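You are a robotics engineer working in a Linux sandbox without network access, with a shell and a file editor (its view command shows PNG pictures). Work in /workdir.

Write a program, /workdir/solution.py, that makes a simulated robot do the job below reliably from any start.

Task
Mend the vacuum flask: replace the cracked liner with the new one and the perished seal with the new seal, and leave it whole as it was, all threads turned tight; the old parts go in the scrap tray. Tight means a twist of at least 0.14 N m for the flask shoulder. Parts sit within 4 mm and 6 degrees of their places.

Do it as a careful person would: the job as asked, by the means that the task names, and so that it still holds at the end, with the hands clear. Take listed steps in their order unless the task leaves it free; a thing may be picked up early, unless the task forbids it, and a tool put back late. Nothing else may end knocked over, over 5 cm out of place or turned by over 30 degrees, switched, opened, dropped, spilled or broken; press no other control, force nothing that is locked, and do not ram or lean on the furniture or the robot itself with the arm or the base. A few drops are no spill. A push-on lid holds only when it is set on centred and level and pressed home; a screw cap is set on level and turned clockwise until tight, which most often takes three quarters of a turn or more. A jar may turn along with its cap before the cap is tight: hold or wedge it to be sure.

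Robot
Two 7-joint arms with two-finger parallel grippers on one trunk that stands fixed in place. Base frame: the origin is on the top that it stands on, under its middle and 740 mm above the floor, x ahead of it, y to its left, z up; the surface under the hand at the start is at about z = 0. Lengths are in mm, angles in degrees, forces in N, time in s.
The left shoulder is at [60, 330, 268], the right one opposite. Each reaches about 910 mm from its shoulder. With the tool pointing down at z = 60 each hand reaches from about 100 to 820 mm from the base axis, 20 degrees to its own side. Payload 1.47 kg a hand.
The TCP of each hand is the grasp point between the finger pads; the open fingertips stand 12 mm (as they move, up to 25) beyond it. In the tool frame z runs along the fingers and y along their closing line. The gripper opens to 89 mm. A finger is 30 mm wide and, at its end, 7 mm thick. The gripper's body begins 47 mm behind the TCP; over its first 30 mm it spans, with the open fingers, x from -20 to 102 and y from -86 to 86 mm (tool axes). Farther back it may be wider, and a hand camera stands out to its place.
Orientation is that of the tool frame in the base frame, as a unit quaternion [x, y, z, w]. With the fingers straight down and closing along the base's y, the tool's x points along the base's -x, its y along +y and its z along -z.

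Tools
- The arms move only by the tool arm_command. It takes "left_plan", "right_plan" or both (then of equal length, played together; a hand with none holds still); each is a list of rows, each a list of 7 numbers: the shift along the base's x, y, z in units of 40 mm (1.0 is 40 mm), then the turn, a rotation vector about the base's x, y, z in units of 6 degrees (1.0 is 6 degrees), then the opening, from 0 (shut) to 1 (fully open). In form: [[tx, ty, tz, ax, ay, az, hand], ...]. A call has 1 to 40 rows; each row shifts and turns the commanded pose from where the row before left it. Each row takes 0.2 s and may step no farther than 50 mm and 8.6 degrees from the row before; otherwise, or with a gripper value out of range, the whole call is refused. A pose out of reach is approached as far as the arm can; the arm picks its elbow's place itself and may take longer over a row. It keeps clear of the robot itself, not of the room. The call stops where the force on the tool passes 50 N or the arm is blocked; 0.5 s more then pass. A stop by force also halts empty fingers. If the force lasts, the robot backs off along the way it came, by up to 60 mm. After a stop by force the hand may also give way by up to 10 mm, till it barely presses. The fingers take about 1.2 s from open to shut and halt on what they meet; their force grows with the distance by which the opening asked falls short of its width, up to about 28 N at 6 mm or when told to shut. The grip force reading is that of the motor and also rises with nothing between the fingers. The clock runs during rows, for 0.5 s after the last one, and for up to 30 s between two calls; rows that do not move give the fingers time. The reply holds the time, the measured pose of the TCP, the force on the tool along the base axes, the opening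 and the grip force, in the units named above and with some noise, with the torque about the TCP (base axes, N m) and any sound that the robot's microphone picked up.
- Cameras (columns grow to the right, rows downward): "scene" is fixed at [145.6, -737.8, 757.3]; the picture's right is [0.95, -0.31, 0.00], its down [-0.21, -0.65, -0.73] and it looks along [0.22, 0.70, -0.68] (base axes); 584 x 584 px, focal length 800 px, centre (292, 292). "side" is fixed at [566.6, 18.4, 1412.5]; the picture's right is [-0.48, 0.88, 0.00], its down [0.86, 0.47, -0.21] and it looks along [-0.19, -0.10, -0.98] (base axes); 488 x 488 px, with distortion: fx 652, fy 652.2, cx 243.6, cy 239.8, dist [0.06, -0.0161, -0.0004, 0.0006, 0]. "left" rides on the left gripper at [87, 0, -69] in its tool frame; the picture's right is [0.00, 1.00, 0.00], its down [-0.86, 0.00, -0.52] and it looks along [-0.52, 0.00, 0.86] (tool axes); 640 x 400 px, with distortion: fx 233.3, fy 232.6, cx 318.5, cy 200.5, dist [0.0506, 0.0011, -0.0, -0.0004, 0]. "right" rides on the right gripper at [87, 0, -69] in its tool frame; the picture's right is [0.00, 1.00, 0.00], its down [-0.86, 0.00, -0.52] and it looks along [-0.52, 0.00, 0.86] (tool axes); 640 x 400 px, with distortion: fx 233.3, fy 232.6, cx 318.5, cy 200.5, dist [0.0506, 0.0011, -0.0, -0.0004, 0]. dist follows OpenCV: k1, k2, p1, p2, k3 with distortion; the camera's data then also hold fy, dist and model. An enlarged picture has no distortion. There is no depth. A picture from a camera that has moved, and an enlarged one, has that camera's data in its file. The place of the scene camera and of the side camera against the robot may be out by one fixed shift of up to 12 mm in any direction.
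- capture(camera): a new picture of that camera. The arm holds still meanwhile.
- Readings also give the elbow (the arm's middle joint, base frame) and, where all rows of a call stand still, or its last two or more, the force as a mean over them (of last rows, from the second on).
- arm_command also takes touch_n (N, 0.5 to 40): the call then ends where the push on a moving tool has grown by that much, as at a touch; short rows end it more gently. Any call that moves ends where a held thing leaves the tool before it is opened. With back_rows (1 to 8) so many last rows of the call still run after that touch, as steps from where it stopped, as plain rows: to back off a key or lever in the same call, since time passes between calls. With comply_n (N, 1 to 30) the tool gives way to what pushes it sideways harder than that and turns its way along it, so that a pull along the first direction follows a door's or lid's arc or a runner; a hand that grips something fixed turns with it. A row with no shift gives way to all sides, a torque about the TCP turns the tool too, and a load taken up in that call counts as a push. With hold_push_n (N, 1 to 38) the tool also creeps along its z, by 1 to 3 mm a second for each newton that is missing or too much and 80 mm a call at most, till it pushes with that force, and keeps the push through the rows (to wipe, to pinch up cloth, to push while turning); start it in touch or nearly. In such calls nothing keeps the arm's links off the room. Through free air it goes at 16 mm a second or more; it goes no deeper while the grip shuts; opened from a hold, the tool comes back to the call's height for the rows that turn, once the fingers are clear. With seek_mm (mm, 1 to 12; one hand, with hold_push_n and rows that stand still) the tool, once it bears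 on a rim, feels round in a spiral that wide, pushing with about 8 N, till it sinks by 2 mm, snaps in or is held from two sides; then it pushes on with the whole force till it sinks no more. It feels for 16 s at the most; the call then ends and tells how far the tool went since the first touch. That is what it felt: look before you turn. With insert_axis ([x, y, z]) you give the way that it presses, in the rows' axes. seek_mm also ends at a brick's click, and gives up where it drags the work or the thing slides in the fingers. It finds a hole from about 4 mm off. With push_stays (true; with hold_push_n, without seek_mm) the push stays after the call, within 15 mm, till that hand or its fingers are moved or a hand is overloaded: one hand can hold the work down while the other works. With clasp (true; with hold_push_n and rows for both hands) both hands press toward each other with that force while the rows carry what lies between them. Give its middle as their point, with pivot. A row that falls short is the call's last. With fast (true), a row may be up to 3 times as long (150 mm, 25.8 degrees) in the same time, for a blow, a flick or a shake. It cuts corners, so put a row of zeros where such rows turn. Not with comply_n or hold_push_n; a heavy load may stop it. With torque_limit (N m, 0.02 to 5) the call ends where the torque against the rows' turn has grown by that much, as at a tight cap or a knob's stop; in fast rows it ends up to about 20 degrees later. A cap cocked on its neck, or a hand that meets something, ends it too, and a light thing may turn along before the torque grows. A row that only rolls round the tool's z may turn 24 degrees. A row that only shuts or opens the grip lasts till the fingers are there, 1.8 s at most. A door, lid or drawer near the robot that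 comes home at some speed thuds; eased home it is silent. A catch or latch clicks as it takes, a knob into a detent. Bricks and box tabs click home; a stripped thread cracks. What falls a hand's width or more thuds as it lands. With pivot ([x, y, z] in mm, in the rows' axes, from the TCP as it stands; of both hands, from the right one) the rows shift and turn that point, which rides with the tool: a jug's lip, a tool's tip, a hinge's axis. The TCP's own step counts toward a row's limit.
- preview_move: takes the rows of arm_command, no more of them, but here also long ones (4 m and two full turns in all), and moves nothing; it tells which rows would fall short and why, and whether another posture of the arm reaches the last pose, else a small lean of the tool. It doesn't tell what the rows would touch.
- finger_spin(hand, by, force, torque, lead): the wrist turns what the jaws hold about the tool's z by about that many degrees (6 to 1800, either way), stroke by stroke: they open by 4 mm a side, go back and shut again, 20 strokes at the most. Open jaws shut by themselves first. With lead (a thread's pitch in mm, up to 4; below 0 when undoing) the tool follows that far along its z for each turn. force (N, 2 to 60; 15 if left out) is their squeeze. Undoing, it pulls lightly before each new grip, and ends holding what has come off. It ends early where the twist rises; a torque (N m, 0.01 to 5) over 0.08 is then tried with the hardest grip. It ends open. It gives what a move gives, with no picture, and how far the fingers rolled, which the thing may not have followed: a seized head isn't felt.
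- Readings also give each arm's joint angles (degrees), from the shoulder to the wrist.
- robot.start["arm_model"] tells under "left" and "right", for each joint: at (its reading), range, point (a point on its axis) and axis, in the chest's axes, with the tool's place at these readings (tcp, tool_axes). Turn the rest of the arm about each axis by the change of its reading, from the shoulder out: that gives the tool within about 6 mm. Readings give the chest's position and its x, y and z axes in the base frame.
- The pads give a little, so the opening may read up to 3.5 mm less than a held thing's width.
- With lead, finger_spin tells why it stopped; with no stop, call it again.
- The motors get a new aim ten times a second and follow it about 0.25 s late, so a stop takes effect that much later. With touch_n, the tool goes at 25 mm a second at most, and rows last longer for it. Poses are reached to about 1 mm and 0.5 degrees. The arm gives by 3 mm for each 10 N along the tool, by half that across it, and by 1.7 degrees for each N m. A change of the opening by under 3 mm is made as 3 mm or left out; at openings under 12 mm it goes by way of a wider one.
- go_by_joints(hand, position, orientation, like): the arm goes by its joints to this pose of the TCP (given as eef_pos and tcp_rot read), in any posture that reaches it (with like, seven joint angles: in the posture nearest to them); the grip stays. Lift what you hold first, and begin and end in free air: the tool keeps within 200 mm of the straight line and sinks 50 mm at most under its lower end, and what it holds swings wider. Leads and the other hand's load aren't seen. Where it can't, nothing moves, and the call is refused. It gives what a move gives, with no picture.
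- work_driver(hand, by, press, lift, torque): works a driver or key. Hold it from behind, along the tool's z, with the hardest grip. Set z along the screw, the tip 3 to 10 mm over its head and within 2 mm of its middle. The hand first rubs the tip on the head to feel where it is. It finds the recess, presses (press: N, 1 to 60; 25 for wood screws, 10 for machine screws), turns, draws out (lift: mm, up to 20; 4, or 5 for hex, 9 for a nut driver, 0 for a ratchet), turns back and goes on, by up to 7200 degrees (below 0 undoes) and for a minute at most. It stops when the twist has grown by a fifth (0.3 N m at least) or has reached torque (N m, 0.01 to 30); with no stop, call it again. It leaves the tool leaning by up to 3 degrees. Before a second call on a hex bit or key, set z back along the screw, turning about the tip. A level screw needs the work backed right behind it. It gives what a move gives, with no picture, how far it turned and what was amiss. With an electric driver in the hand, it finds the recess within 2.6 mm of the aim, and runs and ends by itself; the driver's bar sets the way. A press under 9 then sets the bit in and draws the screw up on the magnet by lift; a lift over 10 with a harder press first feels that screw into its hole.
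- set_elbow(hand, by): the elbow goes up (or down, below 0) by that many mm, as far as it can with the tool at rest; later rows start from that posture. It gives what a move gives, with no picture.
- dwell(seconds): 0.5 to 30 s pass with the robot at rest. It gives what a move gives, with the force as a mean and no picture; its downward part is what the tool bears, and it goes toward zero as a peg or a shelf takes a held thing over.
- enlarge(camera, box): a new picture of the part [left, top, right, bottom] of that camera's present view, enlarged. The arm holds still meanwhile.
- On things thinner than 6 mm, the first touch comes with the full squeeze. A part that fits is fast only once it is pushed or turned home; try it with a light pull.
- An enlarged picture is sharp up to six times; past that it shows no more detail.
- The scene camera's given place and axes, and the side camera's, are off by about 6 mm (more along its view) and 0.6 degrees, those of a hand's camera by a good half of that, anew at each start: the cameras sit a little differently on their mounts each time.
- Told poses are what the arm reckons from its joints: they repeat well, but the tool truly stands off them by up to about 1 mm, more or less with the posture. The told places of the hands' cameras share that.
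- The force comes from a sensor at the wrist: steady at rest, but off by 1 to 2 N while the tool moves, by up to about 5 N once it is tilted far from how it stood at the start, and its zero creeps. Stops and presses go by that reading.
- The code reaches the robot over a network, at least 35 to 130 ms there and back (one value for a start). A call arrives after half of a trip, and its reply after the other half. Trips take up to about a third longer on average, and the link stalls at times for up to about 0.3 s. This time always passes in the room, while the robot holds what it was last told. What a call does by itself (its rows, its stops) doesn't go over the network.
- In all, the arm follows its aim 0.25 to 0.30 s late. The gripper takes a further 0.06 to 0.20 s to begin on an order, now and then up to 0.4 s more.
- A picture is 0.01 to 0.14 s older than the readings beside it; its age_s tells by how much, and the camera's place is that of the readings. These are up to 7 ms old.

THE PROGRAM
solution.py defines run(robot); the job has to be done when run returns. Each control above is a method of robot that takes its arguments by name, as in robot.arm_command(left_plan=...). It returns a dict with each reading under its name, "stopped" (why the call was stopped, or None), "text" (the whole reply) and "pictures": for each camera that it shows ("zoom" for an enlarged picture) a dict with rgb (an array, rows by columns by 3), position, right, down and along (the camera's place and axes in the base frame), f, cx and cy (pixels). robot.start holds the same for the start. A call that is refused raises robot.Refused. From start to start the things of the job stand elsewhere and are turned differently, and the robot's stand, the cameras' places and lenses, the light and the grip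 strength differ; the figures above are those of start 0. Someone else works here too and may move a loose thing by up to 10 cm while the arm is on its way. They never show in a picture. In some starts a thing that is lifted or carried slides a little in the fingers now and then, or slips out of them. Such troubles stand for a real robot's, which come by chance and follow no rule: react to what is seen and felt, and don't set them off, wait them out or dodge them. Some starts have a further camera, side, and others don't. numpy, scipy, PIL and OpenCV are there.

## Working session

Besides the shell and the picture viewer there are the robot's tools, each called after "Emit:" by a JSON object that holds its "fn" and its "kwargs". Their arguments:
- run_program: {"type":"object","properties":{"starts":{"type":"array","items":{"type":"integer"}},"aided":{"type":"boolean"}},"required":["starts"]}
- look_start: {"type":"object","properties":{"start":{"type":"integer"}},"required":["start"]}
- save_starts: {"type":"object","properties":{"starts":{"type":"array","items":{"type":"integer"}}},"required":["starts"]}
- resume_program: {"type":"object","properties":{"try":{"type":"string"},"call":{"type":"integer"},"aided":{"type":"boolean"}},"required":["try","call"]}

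Start 0 reads:
clock: 0.0
left_eef_pos: [379.1, 98.2, 416.3]
left_tcp_rot: [0.0, 1.0, 0.0, 0.0]
left_force: [0.0, 0.0, 0.0]
left_moment: [0.0, 0.0, 0.0]
left_width: 88.8
left_grip_force: 0.0
left_joint angles: [46.7, -13.9, -8.8, 100.3, -2.1, 93.5, -141.9]
left_elbow: [52.0, 350.0, 565.0]
right_eef_pos: [292.3, -261.6, 431.6]
right_tcp_rot: [0.001, 1.0, 0.0, 0.0]
right_force: [0.0, 0.0, 0.0]
right_moment: [0.0, 0.0, 0.0]
right_width: 88.8
right_grip_force: 0.1
right_joint angles: [61.4, -46.4, -21.6, 116.3, -16.2, 107.3, -138.7]
right_elbow: [-8.0, -496.0, 504.9]
chest position: [0.1, -0.1, 268.1]
chest axes: [[1.0, 0.0004, 0.0], [-0.0004, 1.0, 0.0], [0.0, 0.0, 1.0]]
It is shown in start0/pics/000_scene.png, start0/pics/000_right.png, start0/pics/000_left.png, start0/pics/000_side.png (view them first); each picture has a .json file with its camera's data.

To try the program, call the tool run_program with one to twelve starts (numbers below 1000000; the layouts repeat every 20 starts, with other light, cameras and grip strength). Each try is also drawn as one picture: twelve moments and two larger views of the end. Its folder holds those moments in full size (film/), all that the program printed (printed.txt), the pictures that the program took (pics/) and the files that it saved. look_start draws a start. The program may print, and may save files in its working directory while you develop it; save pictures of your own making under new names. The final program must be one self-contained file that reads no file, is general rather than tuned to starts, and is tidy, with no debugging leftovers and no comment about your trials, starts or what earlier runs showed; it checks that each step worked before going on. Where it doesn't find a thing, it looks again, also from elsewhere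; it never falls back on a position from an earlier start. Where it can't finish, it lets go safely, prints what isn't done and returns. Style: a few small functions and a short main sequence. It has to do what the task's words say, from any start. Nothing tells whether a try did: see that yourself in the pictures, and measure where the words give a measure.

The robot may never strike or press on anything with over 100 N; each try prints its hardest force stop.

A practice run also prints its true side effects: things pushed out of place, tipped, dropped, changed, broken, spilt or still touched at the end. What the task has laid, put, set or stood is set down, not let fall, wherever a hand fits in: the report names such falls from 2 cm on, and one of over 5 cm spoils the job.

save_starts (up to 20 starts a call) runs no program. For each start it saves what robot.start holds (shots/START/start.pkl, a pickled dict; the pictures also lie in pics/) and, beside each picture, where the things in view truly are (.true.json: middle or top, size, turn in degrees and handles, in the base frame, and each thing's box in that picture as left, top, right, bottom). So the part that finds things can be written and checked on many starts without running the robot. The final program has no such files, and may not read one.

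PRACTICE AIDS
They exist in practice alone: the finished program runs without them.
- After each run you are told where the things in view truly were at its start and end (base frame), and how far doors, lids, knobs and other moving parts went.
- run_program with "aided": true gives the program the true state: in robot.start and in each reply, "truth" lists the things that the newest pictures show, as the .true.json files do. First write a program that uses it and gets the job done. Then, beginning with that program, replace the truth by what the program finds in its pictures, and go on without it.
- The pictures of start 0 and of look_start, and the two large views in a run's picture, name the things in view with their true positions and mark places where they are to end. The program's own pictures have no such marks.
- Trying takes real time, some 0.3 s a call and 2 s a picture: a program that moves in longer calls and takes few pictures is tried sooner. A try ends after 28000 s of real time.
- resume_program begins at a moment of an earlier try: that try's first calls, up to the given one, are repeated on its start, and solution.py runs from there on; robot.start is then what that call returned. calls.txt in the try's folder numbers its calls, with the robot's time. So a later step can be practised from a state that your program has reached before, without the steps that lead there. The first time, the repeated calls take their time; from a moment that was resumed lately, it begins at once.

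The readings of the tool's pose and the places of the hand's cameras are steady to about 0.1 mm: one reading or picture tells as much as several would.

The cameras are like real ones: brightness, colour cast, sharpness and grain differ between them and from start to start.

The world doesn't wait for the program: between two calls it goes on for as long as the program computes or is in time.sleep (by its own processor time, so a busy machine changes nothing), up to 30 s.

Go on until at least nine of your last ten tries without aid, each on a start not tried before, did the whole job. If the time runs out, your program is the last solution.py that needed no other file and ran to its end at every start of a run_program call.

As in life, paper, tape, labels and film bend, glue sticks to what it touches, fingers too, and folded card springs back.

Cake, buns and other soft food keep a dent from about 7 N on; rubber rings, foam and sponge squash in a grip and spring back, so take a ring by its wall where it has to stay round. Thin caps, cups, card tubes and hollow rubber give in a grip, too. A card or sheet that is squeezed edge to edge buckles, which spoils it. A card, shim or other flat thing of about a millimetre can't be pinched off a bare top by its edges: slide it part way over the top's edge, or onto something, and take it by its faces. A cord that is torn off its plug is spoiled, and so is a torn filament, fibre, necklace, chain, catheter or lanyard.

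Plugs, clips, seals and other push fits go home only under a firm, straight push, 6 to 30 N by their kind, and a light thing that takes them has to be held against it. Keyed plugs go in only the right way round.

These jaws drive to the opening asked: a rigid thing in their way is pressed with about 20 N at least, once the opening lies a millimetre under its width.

```bash
cd /workdir; ls -laR . | head -50; cat start0/pics/*.json; nproc; free -g; python3 -c "import numpy, scipy, cv2, PIL; print(numpy.__version__, scipy.__version__, cv2.__version__, PIL.__version__)"
```

```text
.:
total 16
drwxr-xr-x  4 agent agent 4096 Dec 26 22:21 .
drwxr-xr-x 22 root  root  4096 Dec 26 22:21 ..
drwxr-xr-x  2 agent agent 4096 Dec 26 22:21 pics
drwxr-xr-x  3 agent agent 4096 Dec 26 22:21 start0

./pics:
total 8
drwxr-xr-x 2 agent agent 4096 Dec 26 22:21 .
drwxr-xr-x 4 agent agent 4096 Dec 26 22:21 ..

./start0:
total 12
drwxr-xr-x 3 agent agent 4096 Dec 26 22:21 .
drwxr-xr-x 4 agent agent 4096 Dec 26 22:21 ..
drwxr-xr-x 2 agent agent 4096 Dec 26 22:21 pics

./start0/pics:
total 1516
drwxr-xr-x 2 agent agent   4096 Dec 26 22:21 .
drwxr-xr-x 3 agent agent   4096 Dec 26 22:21 ..
-rw-r--r-- 1 agent agent    267 Jan  1  1970 000_left.json
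-rw-r--r-- 1 agent agent 362296 Jan  1  1970 000_left.png
-rw-r--r-- 1 agent agent    268 Jan  1  1970 000_right.json
-rw-r--r-- 1 agent agent 301672 Jan  1  1970 000_right.png
-rw-r--r-- 1 agent agent    194 Jan  1  1970 000_scene.json
-rw-r--r-- 1 agent agent 527161 Jan  1  1970 000_scene.png
-rw-r--r-- 1 agent agent    270 Jan  1  1970 000_side.json
-rw-r--r-- 1 agent agent 331611 Jan  1  1970 000_side.png
{"position": [292.8, 98.9, 485.9], "right": [-0.0022, 1.0, 0.0017], "down": [0.8558, 0.0009, 0.5173], "along": [0.5173, 0.0026, -0.8558], "f": 233.3, "cx": 318.5, "cy": 200.5, "fy": 232.6, "dist": [0.0506, 0.0011, -0.0, -0.0004, 0], "model": "radial", "age_s": 0.036}{"position": [206.7, -261.6, 500.5], "right": [0.0002, 1.0, -0.0003], "down": [0.8561, -0.0, 0.5169], "along": [0.5169, -0.0003, -0.8561], "f": 233.3, "cx": 318.5, "cy": 200.5, "fy": 232.6, "dist": [0.0506, 0.0011, -0.0, -0.0004, 0], "model": "radial", "age_s": 0.028}{"position": [145.6, -737.8, 757.3], "right": [0.952, -0.3061, 0.0], "down": [-0.2091, -0.6502, -0.7304], "along": [0.2236, 0.6954, -0.683], "f": 800.0, "cx": 292.0, "cy": 292.0, "age_s": 0.109}{"position": [566.6, 18.4, 1412.5], "right": [-0.477, 0.8789, 0.0], "down": [0.8586, 0.466, -0.2137], "along": [-0.1878, -0.1019, -0.9769], "f": 652.0, "cx": 243.6, "cy": 239.8, "fy": 652.2, "dist": [0.06, -0.0161, -0.0004, 0.0006, 0], "model": "radial", "age_s": 0.077}2
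               total        used        free      shared  buff/cache   available
Mem:               3           0           3           0           0           3
Swap:              0           0           0
2.3.5 1.16.1 4.12.0 12.3.0
```

View /workdir/start0/pics/000_scene.png

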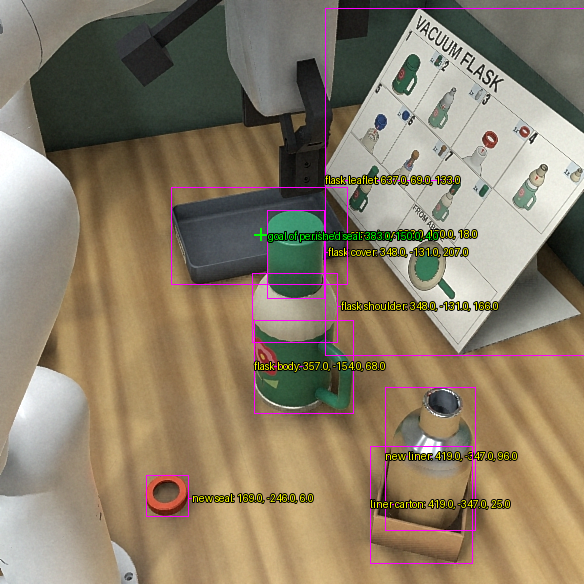

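View /workdir/start0/pics/000_right.png

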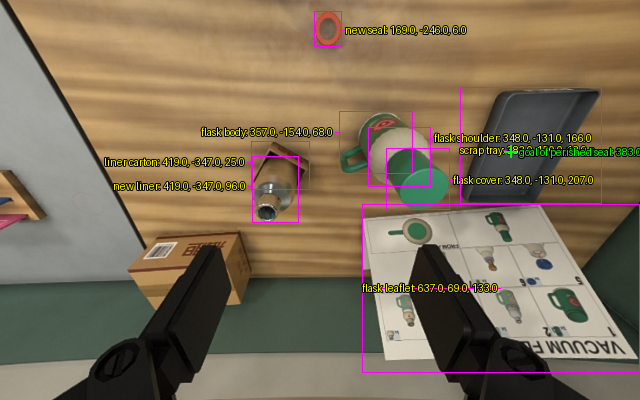

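View /workdir/start0/pics/000_left.png

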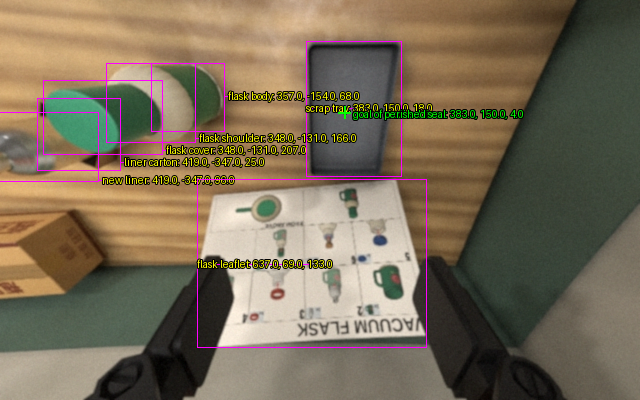

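View /workdir/start0/pics/000_side.png

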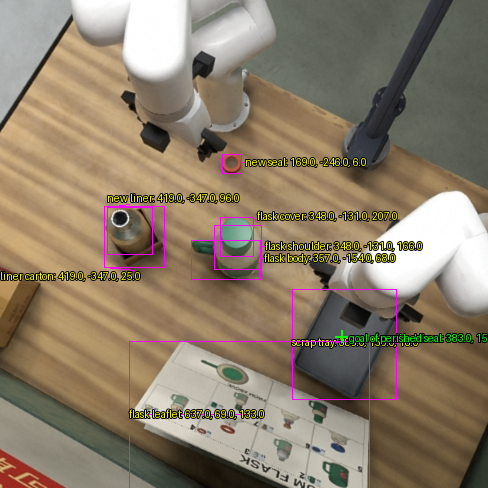

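Emit:
{"fn": "save_starts", "kwargs": {"starts": [0,1,2,3,4,5,6,7,8,9,10,11,12,13,14,15,16,17,18,19]}}

```text
shots/0: start.pkl, pics/000_scene.true.json, pics/000_right.true.json, pics/000_left.true.json, pics/000_side.true.json
shots/1: start.pkl, pics/000_scene.true.json, pics/000_right.true.json, pics/000_left.true.json, pics/000_side.true.json
shots/2: start.pkl, pics/000_scene.true.json, pics/000_right.true.json, pics/000_left.true.json, pics/000_side.true.json
shots/3: start.pkl, pics/000_scene.true.json, pics/000_right.true.json, pics/000_left.true.json, pics/000_side.true.json
shots/4: start.pkl, pics/000_scene.true.json, pics/000_right.true.json, pics/000_left.true.json, pics/000_side.true.json
shots/5: start.pkl, pics/000_scene.true.json, pics/000_right.true.json, pics/000_left.true.json, pics/000_side.true.json
shots/6: start.pkl, pics/000_scene.true.json, pics/000_right.true.json, pics/000_left.true.json, pics/000_side.true.json
shots/7: start.pkl, pics/000_scene.true.json, pics/000_right.true.json, pics/000_left.true.json, pics/000_side.true.json
shots/8: start.pkl, pics/000_scene.true.json, pics/000_right.true.json, pics/000_left.true.json, pics/000_side.true.json
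shots/9: start.pkl, pics/000_scene.true.json, pics/000_right.true.json, pics/000_left.true.json, pics/000_side.true.json
shots/10: start.pkl, pics/000_scene.true.json, pics/000_right.true.json, pics/000_left.true.json, pics/000_side.true.json
shots/11: start.pkl, pics/000_scene.true.json, pics/000_right.true.json, pics/000_left.true.json, pics/000_side.true.json
shots/12: start.pkl, pics/000_scene.true.json, pics/000_right.true.json, pics/000_left.true.json, pics/000_side.true.json
shots/13: start.pkl, pics/000_scene.true.json, pics/000_right.true.json, pics/000_left.true.json, pics/000_side.true.json
shots/14: start.pkl, pics/000_scene.true.json, pics/000_right.true.json, pics/000_left.true.json, pics/000_side.true.json
shots/15: start.pkl, pics/000_scene.true.json, pics/000_right.true.json, pics/000_left.true.json, pics/000_side.true.json
shots/16: start.pkl, pics/000_scene.true.json, pics/000_right.true.json, pics/000_left.true.json, pics/000_side.true.json
shots/17: start.pkl, pics/000_scene.true.json, pics/000_right.true.json, pics/000_left.true.json, pics/000_side.true.json
shots/18: start.pkl, pics/000_scene.true.json, pics/000_right.true.json, pics/000_left.true.json, pics/000_side.true.json
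shots/19: start.pkl, pics/000_scene.true.json, pics/000_right.true.json, pics/000_left.true.json, pics/000_side.true.json
```

```bash
cd /workdir; ls shots/0 shots/0/pics; cat shots/0/pics/000_scene.true.json; echo; python3 -c "
import pickle
s=pickle.load(open('shots/0/start.pkl','rb'))
for k,v in s.items():
    if k=='pictures':
        for c,p in v.items(): print(c,{a:(b if a!='rgb' else b.shape) for a,b in p.items()})
    else: print(k,':',v)
"
```

```text
shots/0:
pics
start.pkl

shots/0/pics:
000_left.json
000_left.png
000_left.true.json
000_right.json
000_right.png
000_right.true.json
000_scene.json
000_scene.png
000_scene.true.json
000_side.json
000_side.png
000_side.true.json
{"time_s": 0.0, "things": [{"name": "flask body", "centre": [357.0, -154.0, 68.0], "size": [146.0, 95.0, 135.0], "yaw": -68.0, "tilt": 0, "foot_top_z": [0.0, 135.0], "handles": [[381.0, -213.0, 74.0]], "box": [254, 320, 353, 413]}, {"name": "new liner", "centre": [419.0, -347.0, 96.0], "size": [78.0, 78.0, 185.0], "yaw": -122.0, "tilt": 0, "foot_top_z": [4.0, 189.0], "box": [385, 387, 475, 530]}, {"name": "new seal", "centre": [169.0, -246.0, 6.0], "size": [44.0, 44.0, 12.0], "yaw": 30.0, "tilt": 0, "foot_top_z": [0.0, 12.0], "box": [146, 475, 188, 516]}, {"name": "flask cover", "centre": [348.0, -131.0, 207.0], "size": [59.0, 59.0, 72.0], "yaw": -68.0, "tilt": 0, "foot_top_z": [171.0, 243.0], "box": [267, 210, 324, 298]}, {"name": "flask shoulder", "centre": [348.0, -131.0, 166.0], "size": [94.0, 94.0, 86.0], "yaw": -68.0, "tilt": 0, "foot_top_z": [123.0, 209.0], "box": [252, 273, 337, 342]}, {"name": "scrap tray", "top": [383.0, 150.0, 4.0], "size": [142.0, 222.0], "yaw": 90.0}, {"name": "scrap tray", "centre": [383.0, 150.0, 18.0], "size": [150.0, 230.0, 35.0], "yaw": -90.0, "tilt": 0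, "foot_top_z": [0.0, 35.0], "box": [171, 187, 347, 284]}, {"name": "flask leaflet", "centre": [637.0, 69.0, 133.0], "size": [420.0, 193.0, 265.0], "yaw": -84.0, "tilt": 0, "foot_top_z": [0.0, 265.0], "box": [325, 8, 584, 355]}, {"name": "liner carton", "centre": [419.0, -347.0, 25.0], "size": [90.0, 90.0, 50.0], "yaw": -122.0, "tilt": 0, "foot_top_z": [0.0, 50.0], "box": [370, 446, 472, 563]}]}
stopped : None
text : clock: 0.0
left_eef_pos: [379.1, 98.2, 416.3]
left_tcp_rot: [0.0, 1.0, 0.0, 0.0]
left_force: [0.0, 0.0, 0.0]
left_moment: [0.0, 0.0, 0.0]
left_width: 88.8
left_grip_force: 0.0
left_joint angles: [46.7, -13.9, -8.8, 100.3, -2.1, 93.5, -141.9]
left_elbow: [52.0, 350.0, 565.0]
right_eef_pos: [292.3, -261.6, 431.6]
right_tcp_rot: [0.001, 1.0, 0.0, 0.0]
right_force: [0.0, 0.0, 0.0]
right_moment: [0.0, 0.0, 0.0]
right_width: 88.8
right_grip_force: 0.1
right_joint angles: [61.4, -46.4, -21.6, 116.3, -16.2, 107.3, -138.7]
right_elbow: [-8.0, -496.0, 504.9]
chest position: [0.1, -0.1, 268.1]
chest axes: [[1.0, 0.0004, 0.0], [-0.0004, 1.0, 0.0], [0.0, 0.0, 1.0]]
clock : 0.0
left_eef_pos : [379.1, 98.2, 416.3]
left_tcp_rot : [0.0, 1.0, 0.0, 0.0]
left_force : [0.0, 0.0, 0.0]
left_moment : [0.0, 0.0, 0.0]
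left_width : 88.8
left_grip_force : 0.0
left_joint angles : [46.7, -13.9, -8.8, 100.3, -2.1, 93.5, -141.9]
left_elbow : [52.0, 350.0, 565.0]
right_eef_pos : [292.3, -261.6, 431.6]
right_tcp_rot : [0.001, 1.0, 0.0, 0.0]
right_force : [0.0, 0.0, 0.0]
right_moment : [0.0, 0.0, 0.0]
right_width : 88.8
right_grip_force : 0.1
right_joint angles : [61.4, -46.4, -21.6, 116.3, -16.2, 107.3, -138.7]
right_elbow : [-8.0, -496.0, 504.9]
chest position : [0.1, -0.1, 268.1]
chest axes : [[1.0, 0.0004, 0.0], [-0.0004, 1.0, 0.0], [0.0, 0.0, 1.0]]
scene {'position': array([ 145.6, -737.8,  757.3]), 'right': array([ 0.952 , -0.3061,  0.    ]), 'down': array([-0.2091, -0.6502, -0.7304]), 'along': array([ 0.2236,  0.6954, -0.683 ]), 'f': 800.0, 'cx': 292.0, 'cy': 292.0, 'age_s': 0.109, 'rgb': (584, 584, 3)}
right {'position': array([ 206.7, -261.6,  500.5]), 'right': array([ 2.e-04,  1.e+00, -3.e-04]), 'down': array([ 0.8561, -0.    ,  0.5169]), 'along': array([ 5.169e-01, -3.000e-04, -8.561e-01]), 'f': 233.3, 'cx': 318.5, 'cy': 200.5, 'fy': 232.6, 'dist': array([ 0.0506,  0.0011, -0.    , -0.0004,  0.    ]), 'model': 'radial', 'age_s': 0.028, 'rgb': (400, 640, 3)}
left {'position': array([292.8,  98.9, 485.9]), 'right': array([-0.0022,  1.    ,  0.0017]), 'down': array([0.8558, 0.0009, 0.5173]), 'along': array([ 0.5173,  0.0026, -0.8558]), 'f': 233.3, 'cx': 318.5, 'cy': 200.5, 'fy': 232.6, 'dist': array([ 0.0506,  0.0011, -0.    , -0.0004,  0.    ]), 'model': 'radial', 'age_s': 0.036, 'rgb': (400, 640, 3)}
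side {'position': array([ 566.6,   18.4, 1412.5]), 'right': array([-0.477 ,  0.8789,  0.    ]), 'down': array([ 0.8586,  0.466 , -0.2137]), 'along': array([-0.1878, -0.1019, -0.9769]), 'f': 652.0, 'cx': 243.6, 'cy': 239.8, 'fy': 652.2, 'dist': array([ 0.06  , -0.0161, -0.0004,  0.0006,  0.    ]), 'model': 'radial', 'age_s': 0.077, 'rgb': (488, 488, 3)}
arm_model : {'left': {'at': [46.68, -13.94, -8.76, 100.3, -2.15, 93.48, -141.94], 'range': [[-175.0, 175.0], [-116.0, 118.0], [-175.0, 175.0], [-3.0, 181.0], [-175.0, 175.0], [-95.0, 178.0], [-175.0, 175.0]], 'point': [[60.0, 330.0, 0.0], [60.0, 330.0, 0.0], [11.6, 381.4, 284.4], [51.9, 350.2, 296.9], [319.2, 144.6, 395.0], [319.2, 144.6, 395.0], [379.1, 97.8, 298.0]], 'axis': [[0.0, 0.0, -1.0], [0.7276, 0.686, 0.0], [0.1652, -0.1753, -0.9706], [0.6177, 0.7856, -0.0367], [-0.786, 0.6152, -0.0607], [0.6163, 0.7875, 0.0007], [-0.0005, -0.0005, 1.0]], 'slides': [False, False, False, False, False, False, False], 'tcp': [379.2, 97.9, 148.2], 'tool_axes': [[-1.0, -0.0002, -0.0005], [-0.0002, 1.0, 0.0005], [0.0005, 0.0005, -1.0]]}, 'right': {'at': [61.36, -46.38, -21.58, 116.33, -16.22, 107.35, -138.73], 'range': [[-175.0, 175.0], [-116.0, 118.0], [-175.0, 175.0], [-3.0, 181.0], [-175.0, 175.0], [-95.0, 178.0], [-175.0, 175.0]], 'point': [[60.0, -330.0, 0.0], [60.0, -330.0, 0.0], [-41.7, -516.2, 202.2], [-8.6, -495.9, 237.5], [235.2, -311.5, 410.4], [235.2, -311.5, 410.4], [292.4, -261.6, 313.4]], 'axis': [[0.0, 0.0, 1.0], [-0.8776, 0.4793, 0.0], [-0.347, -0.6354, 0.6898], [-0.6945, 0.6684, 0.2663], [0.7189, 0.6283, 0.2975], [-0.658, 0.753, -0.0004], [-0.0003, -0.0007, -1.0]], 'slides': [False, False, False, False, False, False, False], 'tcp': [292.3, -261.7, 163.6], 'tool_axes': [[-1.0, 0.0021, 0.0003], [0.0021, 1.0, -0.0007], [-0.0003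, -0.0007, -1.0]]}}
```

```bash
cd /workdir; python3 -c "
import json,glob,pickle
for i in range(20):
    d={}
    for f in glob.glob(f'shots/{i}/pics/*.true.json'):
        t=json.load(open(f))
        for o in (t if isinstance(t,list) else t.get('things',t)):
            d[o['name']]=o
    s=pickle.load(open(f'shots/{i}/start.pkl','rb'))
    print('---',i,s['left_eef_pos'],s['right_eef_pos'],s['chest position'],list(s['pictures']))
    for n,o in sorted(d.items()):
        print('   ',n,{k:v for k,v in o.items() if k not in('name','box')})
"
```

```text
--- 0 [379.1, 98.2, 416.3] [292.3, -261.6, 431.6] [0.1, -0.1, 268.1] ['scene', 'right', 'left', 'side']
    flask body {'centre': [357.0, -154.0, 68.0], 'size': [146.0, 95.0, 135.0], 'yaw': -68.0, 'tilt': 0, 'foot_top_z': [0.0, 135.0], 'handles': [[381.0, -213.0, 74.0]]}
    flask cover {'centre': [348.0, -131.0, 207.0], 'size': [59.0, 59.0, 72.0], 'yaw': -68.0, 'tilt': 0, 'foot_top_z': [171.0, 243.0]}
    flask leaflet {'centre': [637.0, 69.0, 133.0], 'size': [420.0, 193.0, 265.0], 'yaw': -84.0, 'tilt': 0, 'foot_top_z': [0.0, 265.0]}
    flask shoulder {'centre': [348.0, -131.0, 166.0], 'size': [94.0, 94.0, 86.0], 'yaw': -68.0, 'tilt': 0, 'foot_top_z': [123.0, 209.0]}
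    liner carton {'centre': [419.0, -347.0, 25.0], 'size': [90.0, 90.0, 50.0], 'yaw': -122.0, 'tilt': 0, 'foot_top_z': [0.0, 50.0]}
    new liner {'centre': [419.0, -347.0, 96.0], 'size': [78.0, 78.0, 185.0], 'yaw': -122.0, 'tilt': 0, 'foot_top_z': [4.0, 189.0]}
    new seal {'centre': [169.0, -246.0, 6.0], 'size': [44.0, 44.0, 12.0], 'yaw': 30.0, 'tilt': 0, 'foot_top_z': [0.0, 12.0]}
    scrap tray {'centre': [383.0, 150.0, 18.0], 'size': [150.0, 230.0, 35.0], 'yaw': -90.0, 'tilt': 0, 'foot_top_z': [0.0, 35.0]}
--- 1 [343.1, 187.8, 454.1] [371.4, -125.0, 390.4] [0.1, -0.1, 268.1] ['scene', 'right', 'left', 'side']
    flask body {'centre': [233.0, -90.0, 68.0], 'size': [146.0, 95.0, 135.0], 'yaw': -86.0, 'tilt': 0, 'foot_top_z': [0.0, 135.0], 'handles': [[237.0, -153.0, 74.0]]}
    flask cover {'centre': [231.0, -65.0, 207.0], 'size': [59.0, 59.0, 72.0], 'yaw': -86.0, 'tilt': 0, 'foot_top_z': [171.0, 243.0]}
    flask shoulder {'centre': [231.0, -65.0, 166.0], 'size': [94.0, 94.0, 86.0], 'yaw': -86.0, 'tilt': 0, 'foot_top_z': [123.0, 209.0]}
    liner carton {'centre': [427.0, -298.0, 25.0], 'size': [90.0, 90.0, 50.0], 'yaw': -123.0, 'tilt': 0, 'foot_top_z': [0.0, 50.0]}
    new liner {'centre': [427.0, -298.0, 96.0], 'size': [78.0, 78.0, 185.0], 'yaw': -123.0, 'tilt': 0, 'foot_top_z': [4.0, 189.0]}
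    new seal {'centre': [451.0, -11.0, 6.0], 'size': [44.0, 44.0, 12.0], 'yaw': 118.0, 'tilt': 0, 'foot_top_z': [0.0, 12.0]}
    scrap tray {'top': [383.0, 250.0, 4.0], 'size': [142.0, 222.0], 'yaw': 90.0}
--- 2 [333.6, 364.9, 434.1] [320.6, 16.2, 473.3] [-0.1, -0.1, 268.0] ['scene', 'right', 'left', 'side']
    flask body {'centre': [181.0, 50.0, 68.0], 'size': [146.0, 95.0, 135.0], 'yaw': -130.0, 'tilt': 0, 'foot_top_z': [0.0, 135.0], 'handles': [[140.0, 2.0, 74.0]]}
    flask cover {'centre': [198.0, 70.0, 207.0], 'size': [59.0, 59.0, 72.0], 'yaw': -130.0, 'tilt': 0, 'foot_top_z': [171.0, 243.0]}
    flask shoulder {'centre': [198.0, 70.0, 166.0], 'size': [94.0, 94.0, 86.0], 'yaw': -130.0, 'tilt': 0, 'foot_top_z': [123.0, 209.0]}
    new liner {'centre': [327.0, -299.0, 96.0], 'size': [78.0, 78.0, 185.0], 'yaw': -99.0, 'tilt': 0, 'foot_top_z': [4.0, 189.0]}
    new seal {'centre': [323.0, 84.0, 6.0], 'size': [44.0, 44.0, 12.0], 'yaw': 155.0, 'tilt': 0, 'foot_top_z': [0.0, 12.0]}
    scrap tray {'centre': [283.0, 250.0, 18.0], 'size': [150.0, 230.0, 35.0], 'yaw': -90.0, 'tilt': 0, 'foot_top_z': [0.0, 35.0]}
--- 3 [387.4, 54.0, 434.9] [328.8, -211.9, 396.9] [-0.0, -0.0, 267.9] ['scene', 'right', 'left', 'side']
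    flask body {'centre': [324.0, -156.0, 68.0], 'size': [146.0, 95.0, 135.0], 'yaw': -90.0, 'tilt': 0, 'foot_top_z': [0.0, 135.0], 'handles': [[323.0, -219.0, 74.0]]}
    flask cover {'centre': [324.0, -131.0, 207.0], 'size': [59.0, 59.0, 72.0], 'yaw': -90.0, 'tilt': 0, 'foot_top_z': [171.0, 243.0]}
    flask leaflet {'centre': [630.0, 102.0, 133.0], 'size': [420.0, 193.0, 265.0], 'yaw': -94.0, 'tilt': 0, 'foot_top_z': [0.0, 265.0]}
    flask shoulder {'centre': [324.0, -131.0, 166.0], 'size': [94.0, 94.0, 86.0], 'yaw': -90.0, 'tilt': 0, 'foot_top_z': [123.0, 209.0]}
    liner carton {'centre': [389.0, -311.0, 25.0], 'size': [90.0, 90.0, 50.0], 'yaw': -119.0, 'tilt': 0, 'foot_top_z': [0.0, 50.0]}
    new liner {'centre': [389.0, -311.0, 96.0], 'size': [78.0, 78.0, 185.0], 'yaw': -119.0, 'tilt': 0, 'foot_top_z': [4.0, 189.0]}
    new seal {'centre': [534.0, -229.0, 6.0], 'size': [44.0, 44.0, 12.0], 'yaw': 177.0, 'tilt': 0, 'foot_top_z': [0.0, 12.0]}
    scrap tray {'centre': [383.0, 150.0, 18.0], 'size': [150.0, 230.0, 35.0], 'yaw': -90.0, 'tilt': 0, 'foot_top_z': [0.0, 35.0]}
--- 4 [338.6, 314.6, 397.3] [391.3, -5.9, 396.2] [0.1, -0.1, 267.8] ['scene', 'right', 'left', 'side']
    flask body {'centre': [282.0, 94.0, 68.0], 'size': [146.0, 95.0, 135.0], 'yaw': -149.0, 'tilt': 0, 'foot_top_z': [0.0, 135.0], 'handles': [[228.0, 62.0, 74.0]]}
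    flask cover {'centre': [304.0, 108.0, 207.0], 'size': [59.0, 59.0, 72.0], 'yaw': -149.0, 'tilt': 0, 'foot_top_z': [171.0, 243.0]}
    flask leaflet {'centre': [587.0, 203.0, 133.0], 'size': [420.0, 193.0, 265.0], 'yaw': -93.0, 'tilt': 0, 'foot_top_z': [0.0, 265.0]}
    flask shoulder {'centre': [304.0, 108.0, 166.0], 'size': [94.0, 94.0, 86.0], 'yaw': -149.0, 'tilt': 0, 'foot_top_z': [123.0, 209.0]}
    liner carton {'centre': [475.0, -156.0, 25.0], 'size': [90.0, 90.0, 50.0], 'yaw': -82.0, 'tilt': 0, 'foot_top_z': [0.0, 50.0]}
    new liner {'centre': [475.0, -156.0, 96.0], 'size': [78.0, 78.0, 185.0], 'yaw': -82.0, 'tilt': 0, 'foot_top_z': [4.0, 189.0]}
    new seal {'centre': [188.0, -211.0, 6.0], 'size': [44.0, 44.0, 12.0], 'yaw': -66.0, 'tilt': 0, 'foot_top_z': [0.0, 12.0]}
    scrap tray {'centre': [333.0, 300.0, 18.0], 'size': [150.0, 230.0, 35.0], 'yaw': -90.0, 'tilt': 0, 'foot_top_z': [0.0, 35.0]}
--- 5 [313.7, 234.0, 435.1] [376.5, -107.3, 447.1] [-0.0, -0.1, 267.9] ['scene', 'right', 'left', 'side']
    flask body {'centre': [118.0, -40.0, 68.0], 'size': [146.0, 95.0, 135.0], 'yaw': -96.0, 'tilt': 0, 'foot_top_z': [0.0, 135.0], 'handles': [[111.0, -103.0, 74.0]]}
    flask cover {'centre': [121.0, -15.0, 207.0], 'size': [59.0, 59.0, 72.0], 'yaw': -96.0, 'tilt': 0, 'foot_top_z': [171.0, 243.0]}
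    flask leaflet {'centre': [543.0, 111.0, 133.0], 'size': [420.0, 193.0, 265.0], 'yaw': -95.0, 'tilt': 0, 'foot_top_z': [0.0, 265.0]}
    flask shoulder {'centre': [121.0, -15.0, 166.0], 'size': [94.0, 94.0, 86.0], 'yaw': -96.0, 'tilt': 0, 'foot_top_z': [123.0, 209.0]}
    new liner {'centre': [255.0, -245.0, 96.0], 'size': [78.0, 78.0, 185.0], 'yaw': -117.0, 'tilt': 0, 'foot_top_z': [4.0, 189.0]}
    new seal {'centre': [370.0, -31.0, 6.0], 'size': [44.0, 44.0, 12.0], 'yaw': -67.0, 'tilt': 0, 'foot_top_z': [0.0, 12.0]}
    scrap tray {'centre': [283.0, 250.0, 18.0], 'size': [150.0, 230.0, 35.0], 'yaw': -90.0, 'tilt': 0, 'foot_top_z': [0.0, 35.0]}
--- 6 [350.4, 494.5, 454.7] [319.5, 24.1, 473.0] [-0.0, -0.0, 267.9] ['scene', 'right', 'left', 'side']
    flask body {'centre': [232.0, 93.0, 68.0], 'size': [146.0, 95.0, 135.0], 'yaw': -106.0, 'tilt': 0, 'foot_top_z': [0.0, 135.0], 'handles': [[214.0, 32.0, 74.0]]}
    flask cover {'centre': [239.0, 117.0, 207.0], 'size': [59.0, 59.0, 72.0], 'yaw': -106.0, 'tilt': 0, 'foot_top_z': [171.0, 243.0]}
    flask shoulder {'centre': [239.0, 117.0, 166.0], 'size': [94.0, 94.0, 86.0], 'yaw': -106.0, 'tilt': 0, 'foot_top_z': [123.0, 209.0]}
    new liner {'centre': [332.0, -186.0, 96.0], 'size': [78.0, 78.0, 185.0], 'yaw': -92.0, 'tilt': 0, 'foot_top_z': [4.0, 189.0]}
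    new seal {'centre': [325.0, -58.0, 6.0], 'size': [44.0, 44.0, 12.0], 'yaw': 18.0, 'tilt': 0, 'foot_top_z': [0.0, 12.0]}
    scrap tray {'top': [333.0, 350.0, 4.0], 'size': [142.0, 222.0], 'yaw': 90.0}
--- 7 [379.3, 98.8, 425.9] [334.6, -203.1, 449.7] [-0.1, -0.1, 268.1] ['scene', 'right', 'left', 'side']
    flask body {'centre': [258.0, -64.0, 68.0], 'size': [146.0, 95.0, 135.0], 'yaw': -69.0, 'tilt': 0, 'foot_top_z': [0.0, 135.0], 'handles': [[281.0, -123.0, 74.0]]}
    flask cover {'centre': [249.0, -40.0, 207.0], 'size': [59.0, 59.0, 72.0], 'yaw': -69.0, 'tilt': 0, 'foot_top_z': [171.0, 243.0]}
    flask leaflet {'centre': [634.0, -16.0, 133.0], 'size': [420.0, 193.0, 265.0], 'yaw': -83.0, 'tilt': 0, 'foot_top_z': [0.0, 265.0]}
    flask shoulder {'centre': [249.0, -40.0, 166.0], 'size': [94.0, 94.0, 86.0], 'yaw': -69.0, 'tilt': 0, 'foot_top_z': [123.0, 209.0]}
    new liner {'centre': [497.0, -381.0, 96.0], 'size': [78.0, 78.0, 185.0], 'yaw': -103.0, 'tilt': 0, 'foot_top_z': [4.0, 189.0]}
    new seal {'centre': [424.0, -229.0, 6.0], 'size': [44.0, 44.0, 12.0], 'yaw': 75.0, 'tilt': 0, 'foot_top_z': [0.0, 12.0]}
    scrap tray {'centre': [383.0, 150.0, 18.0], 'size': [150.0, 230.0, 35.0], 'yaw': -90.0, 'tilt': 0, 'foot_top_z': [0.0, 35.0]}
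--- 8 [334.5, 203.4, 435.0] [384.2, -75.1, 439.4] [-0.0, 0.0, 268.0] ['scene', 'right', 'left', 'side']
    flask body {'centre': [356.0, 4.0, 68.0], 'size': [146.0, 95.0, 135.0], 'yaw': -145.0, 'tilt': 0, 'foot_top_z': [0.0, 135.0], 'handles': [[304.0, -33.0, 74.0]]}
    flask cover {'centre': [377.0, 18.0, 207.0], 'size': [59.0, 59.0, 72.0], 'yaw': -145.0, 'tilt': 0, 'foot_top_z': [171.0, 243.0]}
    flask shoulder {'centre': [377.0, 18.0, 166.0], 'size': [94.0, 94.0, 86.0], 'yaw': -145.0, 'tilt': 0, 'foot_top_z': [123.0, 209.0]}
    new liner {'centre': [368.0, -280.0, 96.0], 'size': [78.0, 78.0, 185.0], 'yaw': -68.0, 'tilt': 0, 'foot_top_z': [4.0, 189.0]}
    new seal {'centre': [426.0, -170.0, 6.0], 'size': [44.0, 44.0, 12.0], 'yaw': -54.0, 'tilt': 0, 'foot_top_z': [0.0, 12.0]}
    scrap tray {'centre': [383.0, 250.0, 18.0], 'size': [150.0, 230.0, 35.0], 'yaw': -90.0, 'tilt': 0, 'foot_top_z': [0.0, 35.0]}
--- 9 [310.0, 239.4, 448.4] [390.5, -30.2, 422.0] [0.0, 0.0, 267.9] ['scene', 'right', 'left', 'side']
    flask body {'centre': [431.0, 71.0, 68.0], 'size': [146.0, 95.0, 135.0], 'yaw': -90.0, 'tilt': 0, 'foot_top_z': [0.0, 135.0], 'handles': [[430.0, 8.0, 74.0]]}
    flask cover {'centre': [431.0, 96.0, 207.0], 'size': [59.0, 59.0, 72.0], 'yaw': -90.0, 'tilt': 0, 'foot_top_z': [171.0, 243.0]}
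    flask shoulder {'centre': [431.0, 96.0, 166.0], 'size': [94.0, 94.0, 86.0], 'yaw': -90.0, 'tilt': 0, 'foot_top_z': [123.0, 209.0]}
    liner carton {'centre': [518.0, -179.0, 25.0], 'size': [90.0, 90.0, 50.0], 'yaw': -114.0, 'tilt': 0, 'foot_top_z': [0.0, 50.0]}
    new liner {'centre': [518.0, -179.0, 96.0], 'size': [78.0, 78.0, 185.0], 'yaw': -114.0, 'tilt': 0, 'foot_top_z': [4.0, 189.0]}
    new seal {'centre': [406.0, -49.0, 6.0], 'size': [44.0, 44.0, 12.0], 'yaw': 46.0, 'tilt': 0, 'foot_top_z': [0.0, 12.0]}
    scrap tray {'top': [383.0, 350.0, 4.0], 'size': [142.0, 222.0], 'yaw': 90.0}
--- 10 [394.1, 462.2, 420.6] [391.5, -11.5, 423.0] [-0.0, 0.1, 268.1] ['scene', 'right', 'left', 'side']
    flask body {'centre': [315.0, 77.0, 68.0], 'size': [146.0, 95.0, 135.0], 'yaw': -48.0, 'tilt': 0, 'foot_top_z': [0.0, 135.0], 'handles': [[357.0, 30.0, 74.0]]}
    flask cover {'centre': [298.0, 96.0, 207.0], 'size': [59.0, 59.0, 72.0], 'yaw': -48.0, 'tilt': 0, 'foot_top_z': [171.0, 243.0]}
    flask leaflet {'centre': [635.0, 298.0, 133.0], 'size': [420.0, 193.0, 265.0], 'yaw': -85.0, 'tilt': 0, 'foot_top_z': [0.0, 265.0]}
    flask shoulder {'centre': [298.0, 96.0, 166.0], 'size': [94.0, 94.0, 86.0], 'yaw': -48.0, 'tilt': 0, 'foot_top_z': [123.0, 209.0]}
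    liner carton {'centre': [474.0, -163.0, 25.0], 'size': [90.0, 90.0, 50.0], 'yaw': -120.0, 'tilt': 0, 'foot_top_z': [0.0, 50.0]}
    new liner {'centre': [474.0, -163.0, 96.0], 'size': [78.0, 78.0, 185.0], 'yaw': -120.0, 'tilt': 0, 'foot_top_z': [4.0, 189.0]}
    new seal {'centre': [476.0, 110.0, 6.0], 'size': [44.0, 44.0, 12.0], 'yaw': -42.0, 'tilt': 0, 'foot_top_z': [0.0, 12.0]}
    scrap tray {'centre': [383.0, 350.0, 18.0], 'size': [150.0, 230.0, 35.0], 'yaw': -90.0, 'tilt': 0, 'foot_top_z': [0.0, 35.0]}
--- 11 [318.3, 34.9, 408.6] [329.6, -324.9, 407.7] [-0.2, -0.1, 268.1] ['scene', 'right', 'left', 'side']
    flask body {'centre': [386.0, -223.0, 68.0], 'size': [146.0, 95.0, 135.0], 'yaw': -94.0, 'tilt': 0, 'foot_top_z': [0.0, 135.0], 'handles': [[381.0, -286.0, 74.0]]}
    flask cover {'centre': [387.0, -198.0, 207.0], 'size': [59.0, 59.0, 72.0], 'yaw': -94.0, 'tilt': 0, 'foot_top_z': [171.0, 243.0]}
    flask shoulder {'centre': [387.0, -198.0, 166.0], 'size': [94.0, 94.0, 86.0], 'yaw': -94.0, 'tilt': 0, 'foot_top_z': [123.0, 209.0]}
    liner carton {'centre': [519.0, -374.0, 25.0], 'size': [90.0, 90.0, 50.0], 'yaw': -52.0, 'tilt': 0, 'foot_top_z': [0.0, 50.0]}
    new liner {'centre': [519.0, -374.0, 96.0], 'size': [78.0, 78.0, 185.0], 'yaw': -52.0, 'tilt': 0, 'foot_top_z': [4.0, 189.0]}
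    new seal {'centre': [393.0, -413.0, 6.0], 'size': [44.0, 44.0, 12.0], 'yaw': -67.0, 'tilt': 0, 'foot_top_z': [0.0, 12.0]}
    scrap tray {'centre': [383.0, 150.0, 18.0], 'size': [150.0, 230.0, 35.0], 'yaw': -90.0, 'tilt': 0, 'foot_top_z': [0.0, 35.0]}
--- 12 [368.9, 132.7, 429.1] [346.9, -181.5, 450.5] [0.0, 0.1, 268.1] ['scene', 'right', 'left', 'side']
    flask body {'centre': [349.0, -80.0, 68.0], 'size': [146.0, 95.0, 135.0], 'yaw': -110.0, 'tilt': 0, 'foot_top_z': [0.0, 135.0], 'handles': [[328.0, -139.0, 74.0]]}
    flask cover {'centre': [357.0, -56.0, 207.0], 'size': [59.0, 59.0, 72.0], 'yaw': -110.0, 'tilt': 0, 'foot_top_z': [171.0, 243.0]}
    flask leaflet {'centre': [642.0, 239.0, 133.0], 'size': [420.0, 193.0, 265.0], 'yaw': -84.0, 'tilt': 0, 'foot_top_z': [0.0, 265.0]}
    flask shoulder {'centre': [357.0, -56.0, 166.0], 'size': [94.0, 94.0, 86.0], 'yaw': -110.0, 'tilt': 0, 'foot_top_z': [123.0, 209.0]}
    new liner {'centre': [530.0, -273.0, 96.0], 'size': [78.0, 78.0, 185.0], 'yaw': -89.0, 'tilt': 0, 'foot_top_z': [4.0, 189.0]}
    new seal {'centre': [374.0, -228.0, 6.0], 'size': [44.0, 44.0, 12.0], 'yaw': 31.0, 'tilt': 0, 'foot_top_z': [0.0, 12.0]}
    scrap tray {'centre': [383.0, 250.0, 18.0], 'size': [150.0, 230.0, 35.0], 'yaw': -90.0, 'tilt': 0, 'foot_top_z': [0.0, 35.0]}
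--- 13 [345.0, 185.2, 409.8] [373.4, -116.9, 422.3] [0.0, 0.1, 268.2] ['scene', 'right', 'left', 'side']
    flask body {'centre': [260.0, -56.0, 68.0], 'size': [146.0, 95.0, 135.0], 'yaw': -109.0, 'tilt': 0, 'foot_top_z': [0.0, 135.0], 'handles': [[239.0, -116.0, 74.0]]}
    flask cover {'centre': [268.0, -32.0, 207.0], 'size': [59.0, 59.0, 72.0], 'yaw': -109.0, 'tilt': 0, 'foot_top_z': [171.0, 243.0]}
    flask shoulder {'centre': [268.0, -32.0, 166.0], 'size': [94.0, 94.0, 86.0], 'yaw': -109.0, 'tilt': 0, 'foot_top_z': [123.0, 209.0]}
    liner carton {'centre': [516.0, -141.0, 25.0], 'size': [90.0, 90.0, 50.0], 'yaw': -79.0, 'tilt': 0, 'foot_top_z': [0.0, 50.0]}
    new liner {'centre': [516.0, -141.0, 96.0], 'size': [78.0, 78.0, 185.0], 'yaw': -79.0, 'tilt': 0, 'foot_top_z': [4.0, 189.0]}
    new seal {'centre': [334.0, 80.0, 6.0], 'size': [44.0, 44.0, 12.0], 'yaw': -58.0, 'tilt': 0, 'foot_top_z': [0.0, 12.0]}
    scrap tray {'centre': [383.0, 300.0, 18.0], 'size': [150.0, 230.0, 35.0], 'yaw': -90.0, 'tilt': 0, 'foot_top_z': [0.0, 35.0]}
--- 14 [378.5, 99.7, 377.1] [343.0, -187.5, 422.5] [0.2, -0.1, 268.0] ['scene', 'right', 'left', 'side']
    flask body {'centre': [395.0, -136.0, 68.0], 'size': [146.0, 95.0, 135.0], 'yaw': -39.0, 'tilt': 0, 'foot_top_z': [0.0, 135.0], 'handles': [[444.0, -176.0, 74.0]]}
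    flask cover {'centre': [375.0, -120.0, 207.0], 'size': [59.0, 59.0, 72.0], 'yaw': -39.0, 'tilt': 0, 'foot_top_z': [171.0, 243.0]}
    flask leaflet {'centre': [560.0, 206.0, 133.0], 'size': [420.0, 193.0, 265.0], 'yaw': -90.0, 'tilt': 0, 'foot_top_z': [0.0, 265.0]}
    flask shoulder {'centre': [375.0, -120.0, 166.0], 'size': [94.0, 94.0, 86.0], 'yaw': -39.0, 'tilt': 0, 'foot_top_z': [123.0, 209.0]}
    liner carton {'centre': [391.0, -330.0, 25.0], 'size': [90.0, 90.0, 50.0], 'yaw': -80.0, 'tilt': 0, 'foot_top_z': [0.0, 50.0]}
    new liner {'centre': [391.0, -330.0, 96.0], 'size': [78.0, 78.0, 185.0], 'yaw': -80.0, 'tilt': 0, 'foot_top_z': [4.0, 189.0]}
    new seal {'centre': [233.0, -150.0, 6.0], 'size': [44.0, 44.0, 12.0], 'yaw': -101.0, 'tilt': 0, 'foot_top_z': [0.0, 12.0]}
    scrap tray {'centre': [333.0, 200.0, 18.0], 'size': [150.0, 230.0, 35.0], 'yaw': -90.0, 'tilt': 0, 'foot_top_z': [0.0, 35.0]}
--- 15 [333.3, 205.4, 454.0] [374.1, -115.5, 398.5] [0.1, 0.0, 267.8] ['scene', 'right', 'left', 'side']
    flask body {'centre': [273.0, -32.0, 68.0], 'size': [146.0, 95.0, 135.0], 'yaw': -65.0, 'tilt': 0, 'foot_top_z': [0.0, 135.0], 'handles': [[299.0, -89.0, 74.0]]}
    flask cover {'centre': [262.0, -9.0, 207.0], 'size': [59.0, 59.0, 72.0], 'yaw': -65.0, 'tilt': 0, 'foot_top_z': [171.0, 243.0]}
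    flask shoulder {'centre': [262.0, -9.0, 166.0], 'size': [94.0, 94.0, 86.0], 'yaw': -65.0, 'tilt': 0, 'foot_top_z': [123.0, 209.0]}
    liner carton {'centre': [420.0, -300.0, 25.0], 'size': [90.0, 90.0, 50.0], 'yaw': -127.0, 'tilt': 0, 'foot_top_z': [0.0, 50.0]}
    new liner {'centre': [420.0, -300.0, 96.0], 'size': [78.0, 78.0, 185.0], 'yaw': -127.0, 'tilt': 0, 'foot_top_z': [4.0, 189.0]}
    new seal {'centre': [315.0, -181.0, 6.0], 'size': [44.0, 44.0, 12.0], 'yaw': -11.0, 'tilt': 0, 'foot_top_z': [0.0, 12.0]}
    scrap tray {'top': [383.0, 250.0, 4.0], 'size': [142.0, 222.0], 'yaw': 90.0}
--- 16 [404.7, 224.7, 459.4] [359.1, -155.5, 421.7] [-0.2, 0.1, 267.8] ['scene', 'right', 'left', 'side']
    flask body {'centre': [303.0, -57.0, 68.0], 'size': [146.0, 95.0, 135.0], 'yaw': -105.0, 'tilt': 0, 'foot_top_z': [0.0, 135.0], 'handles': [[287.0, -118.0, 74.0]]}
    flask cover {'centre': [309.0, -33.0, 207.0], 'size': [59.0, 59.0, 72.0], 'yaw': -105.0, 'tilt': 0, 'foot_top_z': [171.0, 243.0]}
    flask shoulder {'centre': [309.0, -33.0, 166.0], 'size': [94.0, 94.0, 86.0], 'yaw': -105.0, 'tilt': 0, 'foot_top_z': [123.0, 209.0]}
    liner carton {'centre': [546.0, -155.0, 25.0], 'size': [90.0, 90.0, 50.0], 'yaw': -89.0, 'tilt': 0, 'foot_top_z': [0.0, 50.0]}
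    new liner {'centre': [546.0, -155.0, 96.0], 'size': [78.0, 78.0, 185.0], 'yaw': -89.0, 'tilt': 0, 'foot_top_z': [4.0, 189.0]}
    new seal {'centre': [408.0, -263.0, 6.0], 'size': [44.0, 44.0, 12.0], 'yaw': -164.0, 'tilt': 0, 'foot_top_z': [0.0, 12.0]}
    scrap tray {'top': [383.0, 250.0, 4.0], 'size': [142.0, 222.0], 'yaw': 90.0}
--- 17 [318.1, 229.1, 393.7] [385.0, -69.3, 480.1] [0.2, -0.1, 268.1] ['scene', 'right', 'left', 'side']
    flask body {'centre': [274.0, 14.0, 68.0], 'size': [146.0, 95.0, 135.0], 'yaw': -154.0, 'tilt': 0, 'foot_top_z': [0.0, 135.0], 'handles': [[217.0, -14.0, 74.0]]}
    flask cover {'centre': [297.0, 25.0, 207.0], 'size': [59.0, 59.0, 72.0], 'yaw': -154.0, 'tilt': 0, 'foot_top_z': [171.0, 243.0]}
    flask leaflet {'centre': [574.0, 108.0, 133.0], 'size': [420.0, 193.0, 265.0], 'yaw': -92.0, 'tilt': 0, 'foot_top_z': [0.0, 265.0]}
    flask shoulder {'centre': [297.0, 25.0, 166.0], 'size': [94.0, 94.0, 86.0], 'yaw': -154.0, 'tilt': 0, 'foot_top_z': [123.0, 209.0]}
    new liner {'centre': [439.0, -234.0, 96.0], 'size': [78.0, 78.0, 185.0], 'yaw': -73.0, 'tilt': 0, 'foot_top_z': [4.0, 189.0]}
    new seal {'centre': [230.0, -160.0, 6.0], 'size': [44.0, 44.0, 12.0], 'yaw': 77.0, 'tilt': 0, 'foot_top_z': [0.0, 12.0]}
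    scrap tray {'centre': [333.0, 250.0, 18.0], 'size': [150.0, 230.0, 35.0], 'yaw': -90.0, 'tilt': 0, 'foot_top_z': [0.0, 35.0]}
--- 18 [383.1, 80.3, 456.2] [343.3, -188.7, 449.9] [0.0, -0.0, 268.0] ['scene', 'right', 'left', 'side']
    flask body {'centre': [360.0, -105.0, 68.0], 'size': [146.0, 95.0, 135.0], 'yaw': -89.0, 'tilt': 0, 'foot_top_z': [0.0, 135.0], 'handles': [[361.0, -168.0, 74.0]]}
    flask cover {'centre': [359.0, -79.0, 207.0], 'size': [59.0, 59.0, 72.0], 'yaw': -89.0, 'tilt': 0, 'foot_top_z': [171.0, 243.0]}
    flask shoulder {'centre': [359.0, -79.0, 166.0], 'size': [94.0, 94.0, 86.0], 'yaw': -89.0, 'tilt': 0, 'foot_top_z': [123.0, 209.0]}
    new liner {'centre': [510.0, -203.0, 96.0], 'size': [78.0, 78.0, 185.0], 'yaw': -65.0, 'tilt': 0, 'foot_top_z': [4.0, 189.0]}
    new seal {'centre': [415.0, -320.0, 6.0], 'size': [44.0, 44.0, 12.0], 'yaw': -124.0, 'tilt': 0, 'foot_top_z': [0.0, 12.0]}
    scrap tray {'top': [383.0, 250.0, 4.0], 'size': [142.0, 222.0], 'yaw': 90.0}
--- 19 [372.9, 120.6, 449.5] [360.0, -154.0, 447.0] [0.1, -0.1, 268.1] ['scene', 'right', 'left', 'side']
    flask body {'centre': [374.0, -107.0, 68.0], 'size': [146.0, 95.0, 135.0], 'yaw': -85.0, 'tilt': 0, 'foot_top_z': [0.0, 135.0], 'handles': [[380.0, -170.0, 74.0]]}
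    flask cover {'centre': [372.0, -82.0, 207.0], 'size': [59.0, 59.0, 72.0], 'yaw': -85.0, 'tilt': 0, 'foot_top_z': [171.0, 243.0]}
    flask leaflet {'centre': [530.0, 234.0, 133.0], 'size': [420.0, 193.0, 265.0], 'yaw': -92.0, 'tilt': 0, 'foot_top_z': [0.0, 265.0]}
    flask shoulder {'centre': [372.0, -82.0, 166.0], 'size': [94.0, 94.0, 86.0], 'yaw': -85.0, 'tilt': 0, 'foot_top_z': [123.0, 209.0]}
    liner carton {'centre': [275.0, -258.0, 25.0], 'size': [90.0, 90.0, 50.0], 'yaw': -90.0, 'tilt': 0, 'foot_top_z': [0.0, 50.0]}
    new liner {'centre': [275.0, -258.0, 96.0], 'size': [78.0, 78.0, 185.0], 'yaw': -90.0, 'tilt': 0, 'foot_top_z': [4.0, 189.0]}
    new seal {'centre': [256.0, 4.0, 6.0], 'size': [44.0, 44.0, 12.0], 'yaw': -4.0, 'tilt': 0, 'foot_top_z': [0.0, 12.0]}
    scrap tray {'top': [283.0, 250.0, 4.0], 'size': [142.0, 222.0], 'yaw': 90.0}
```

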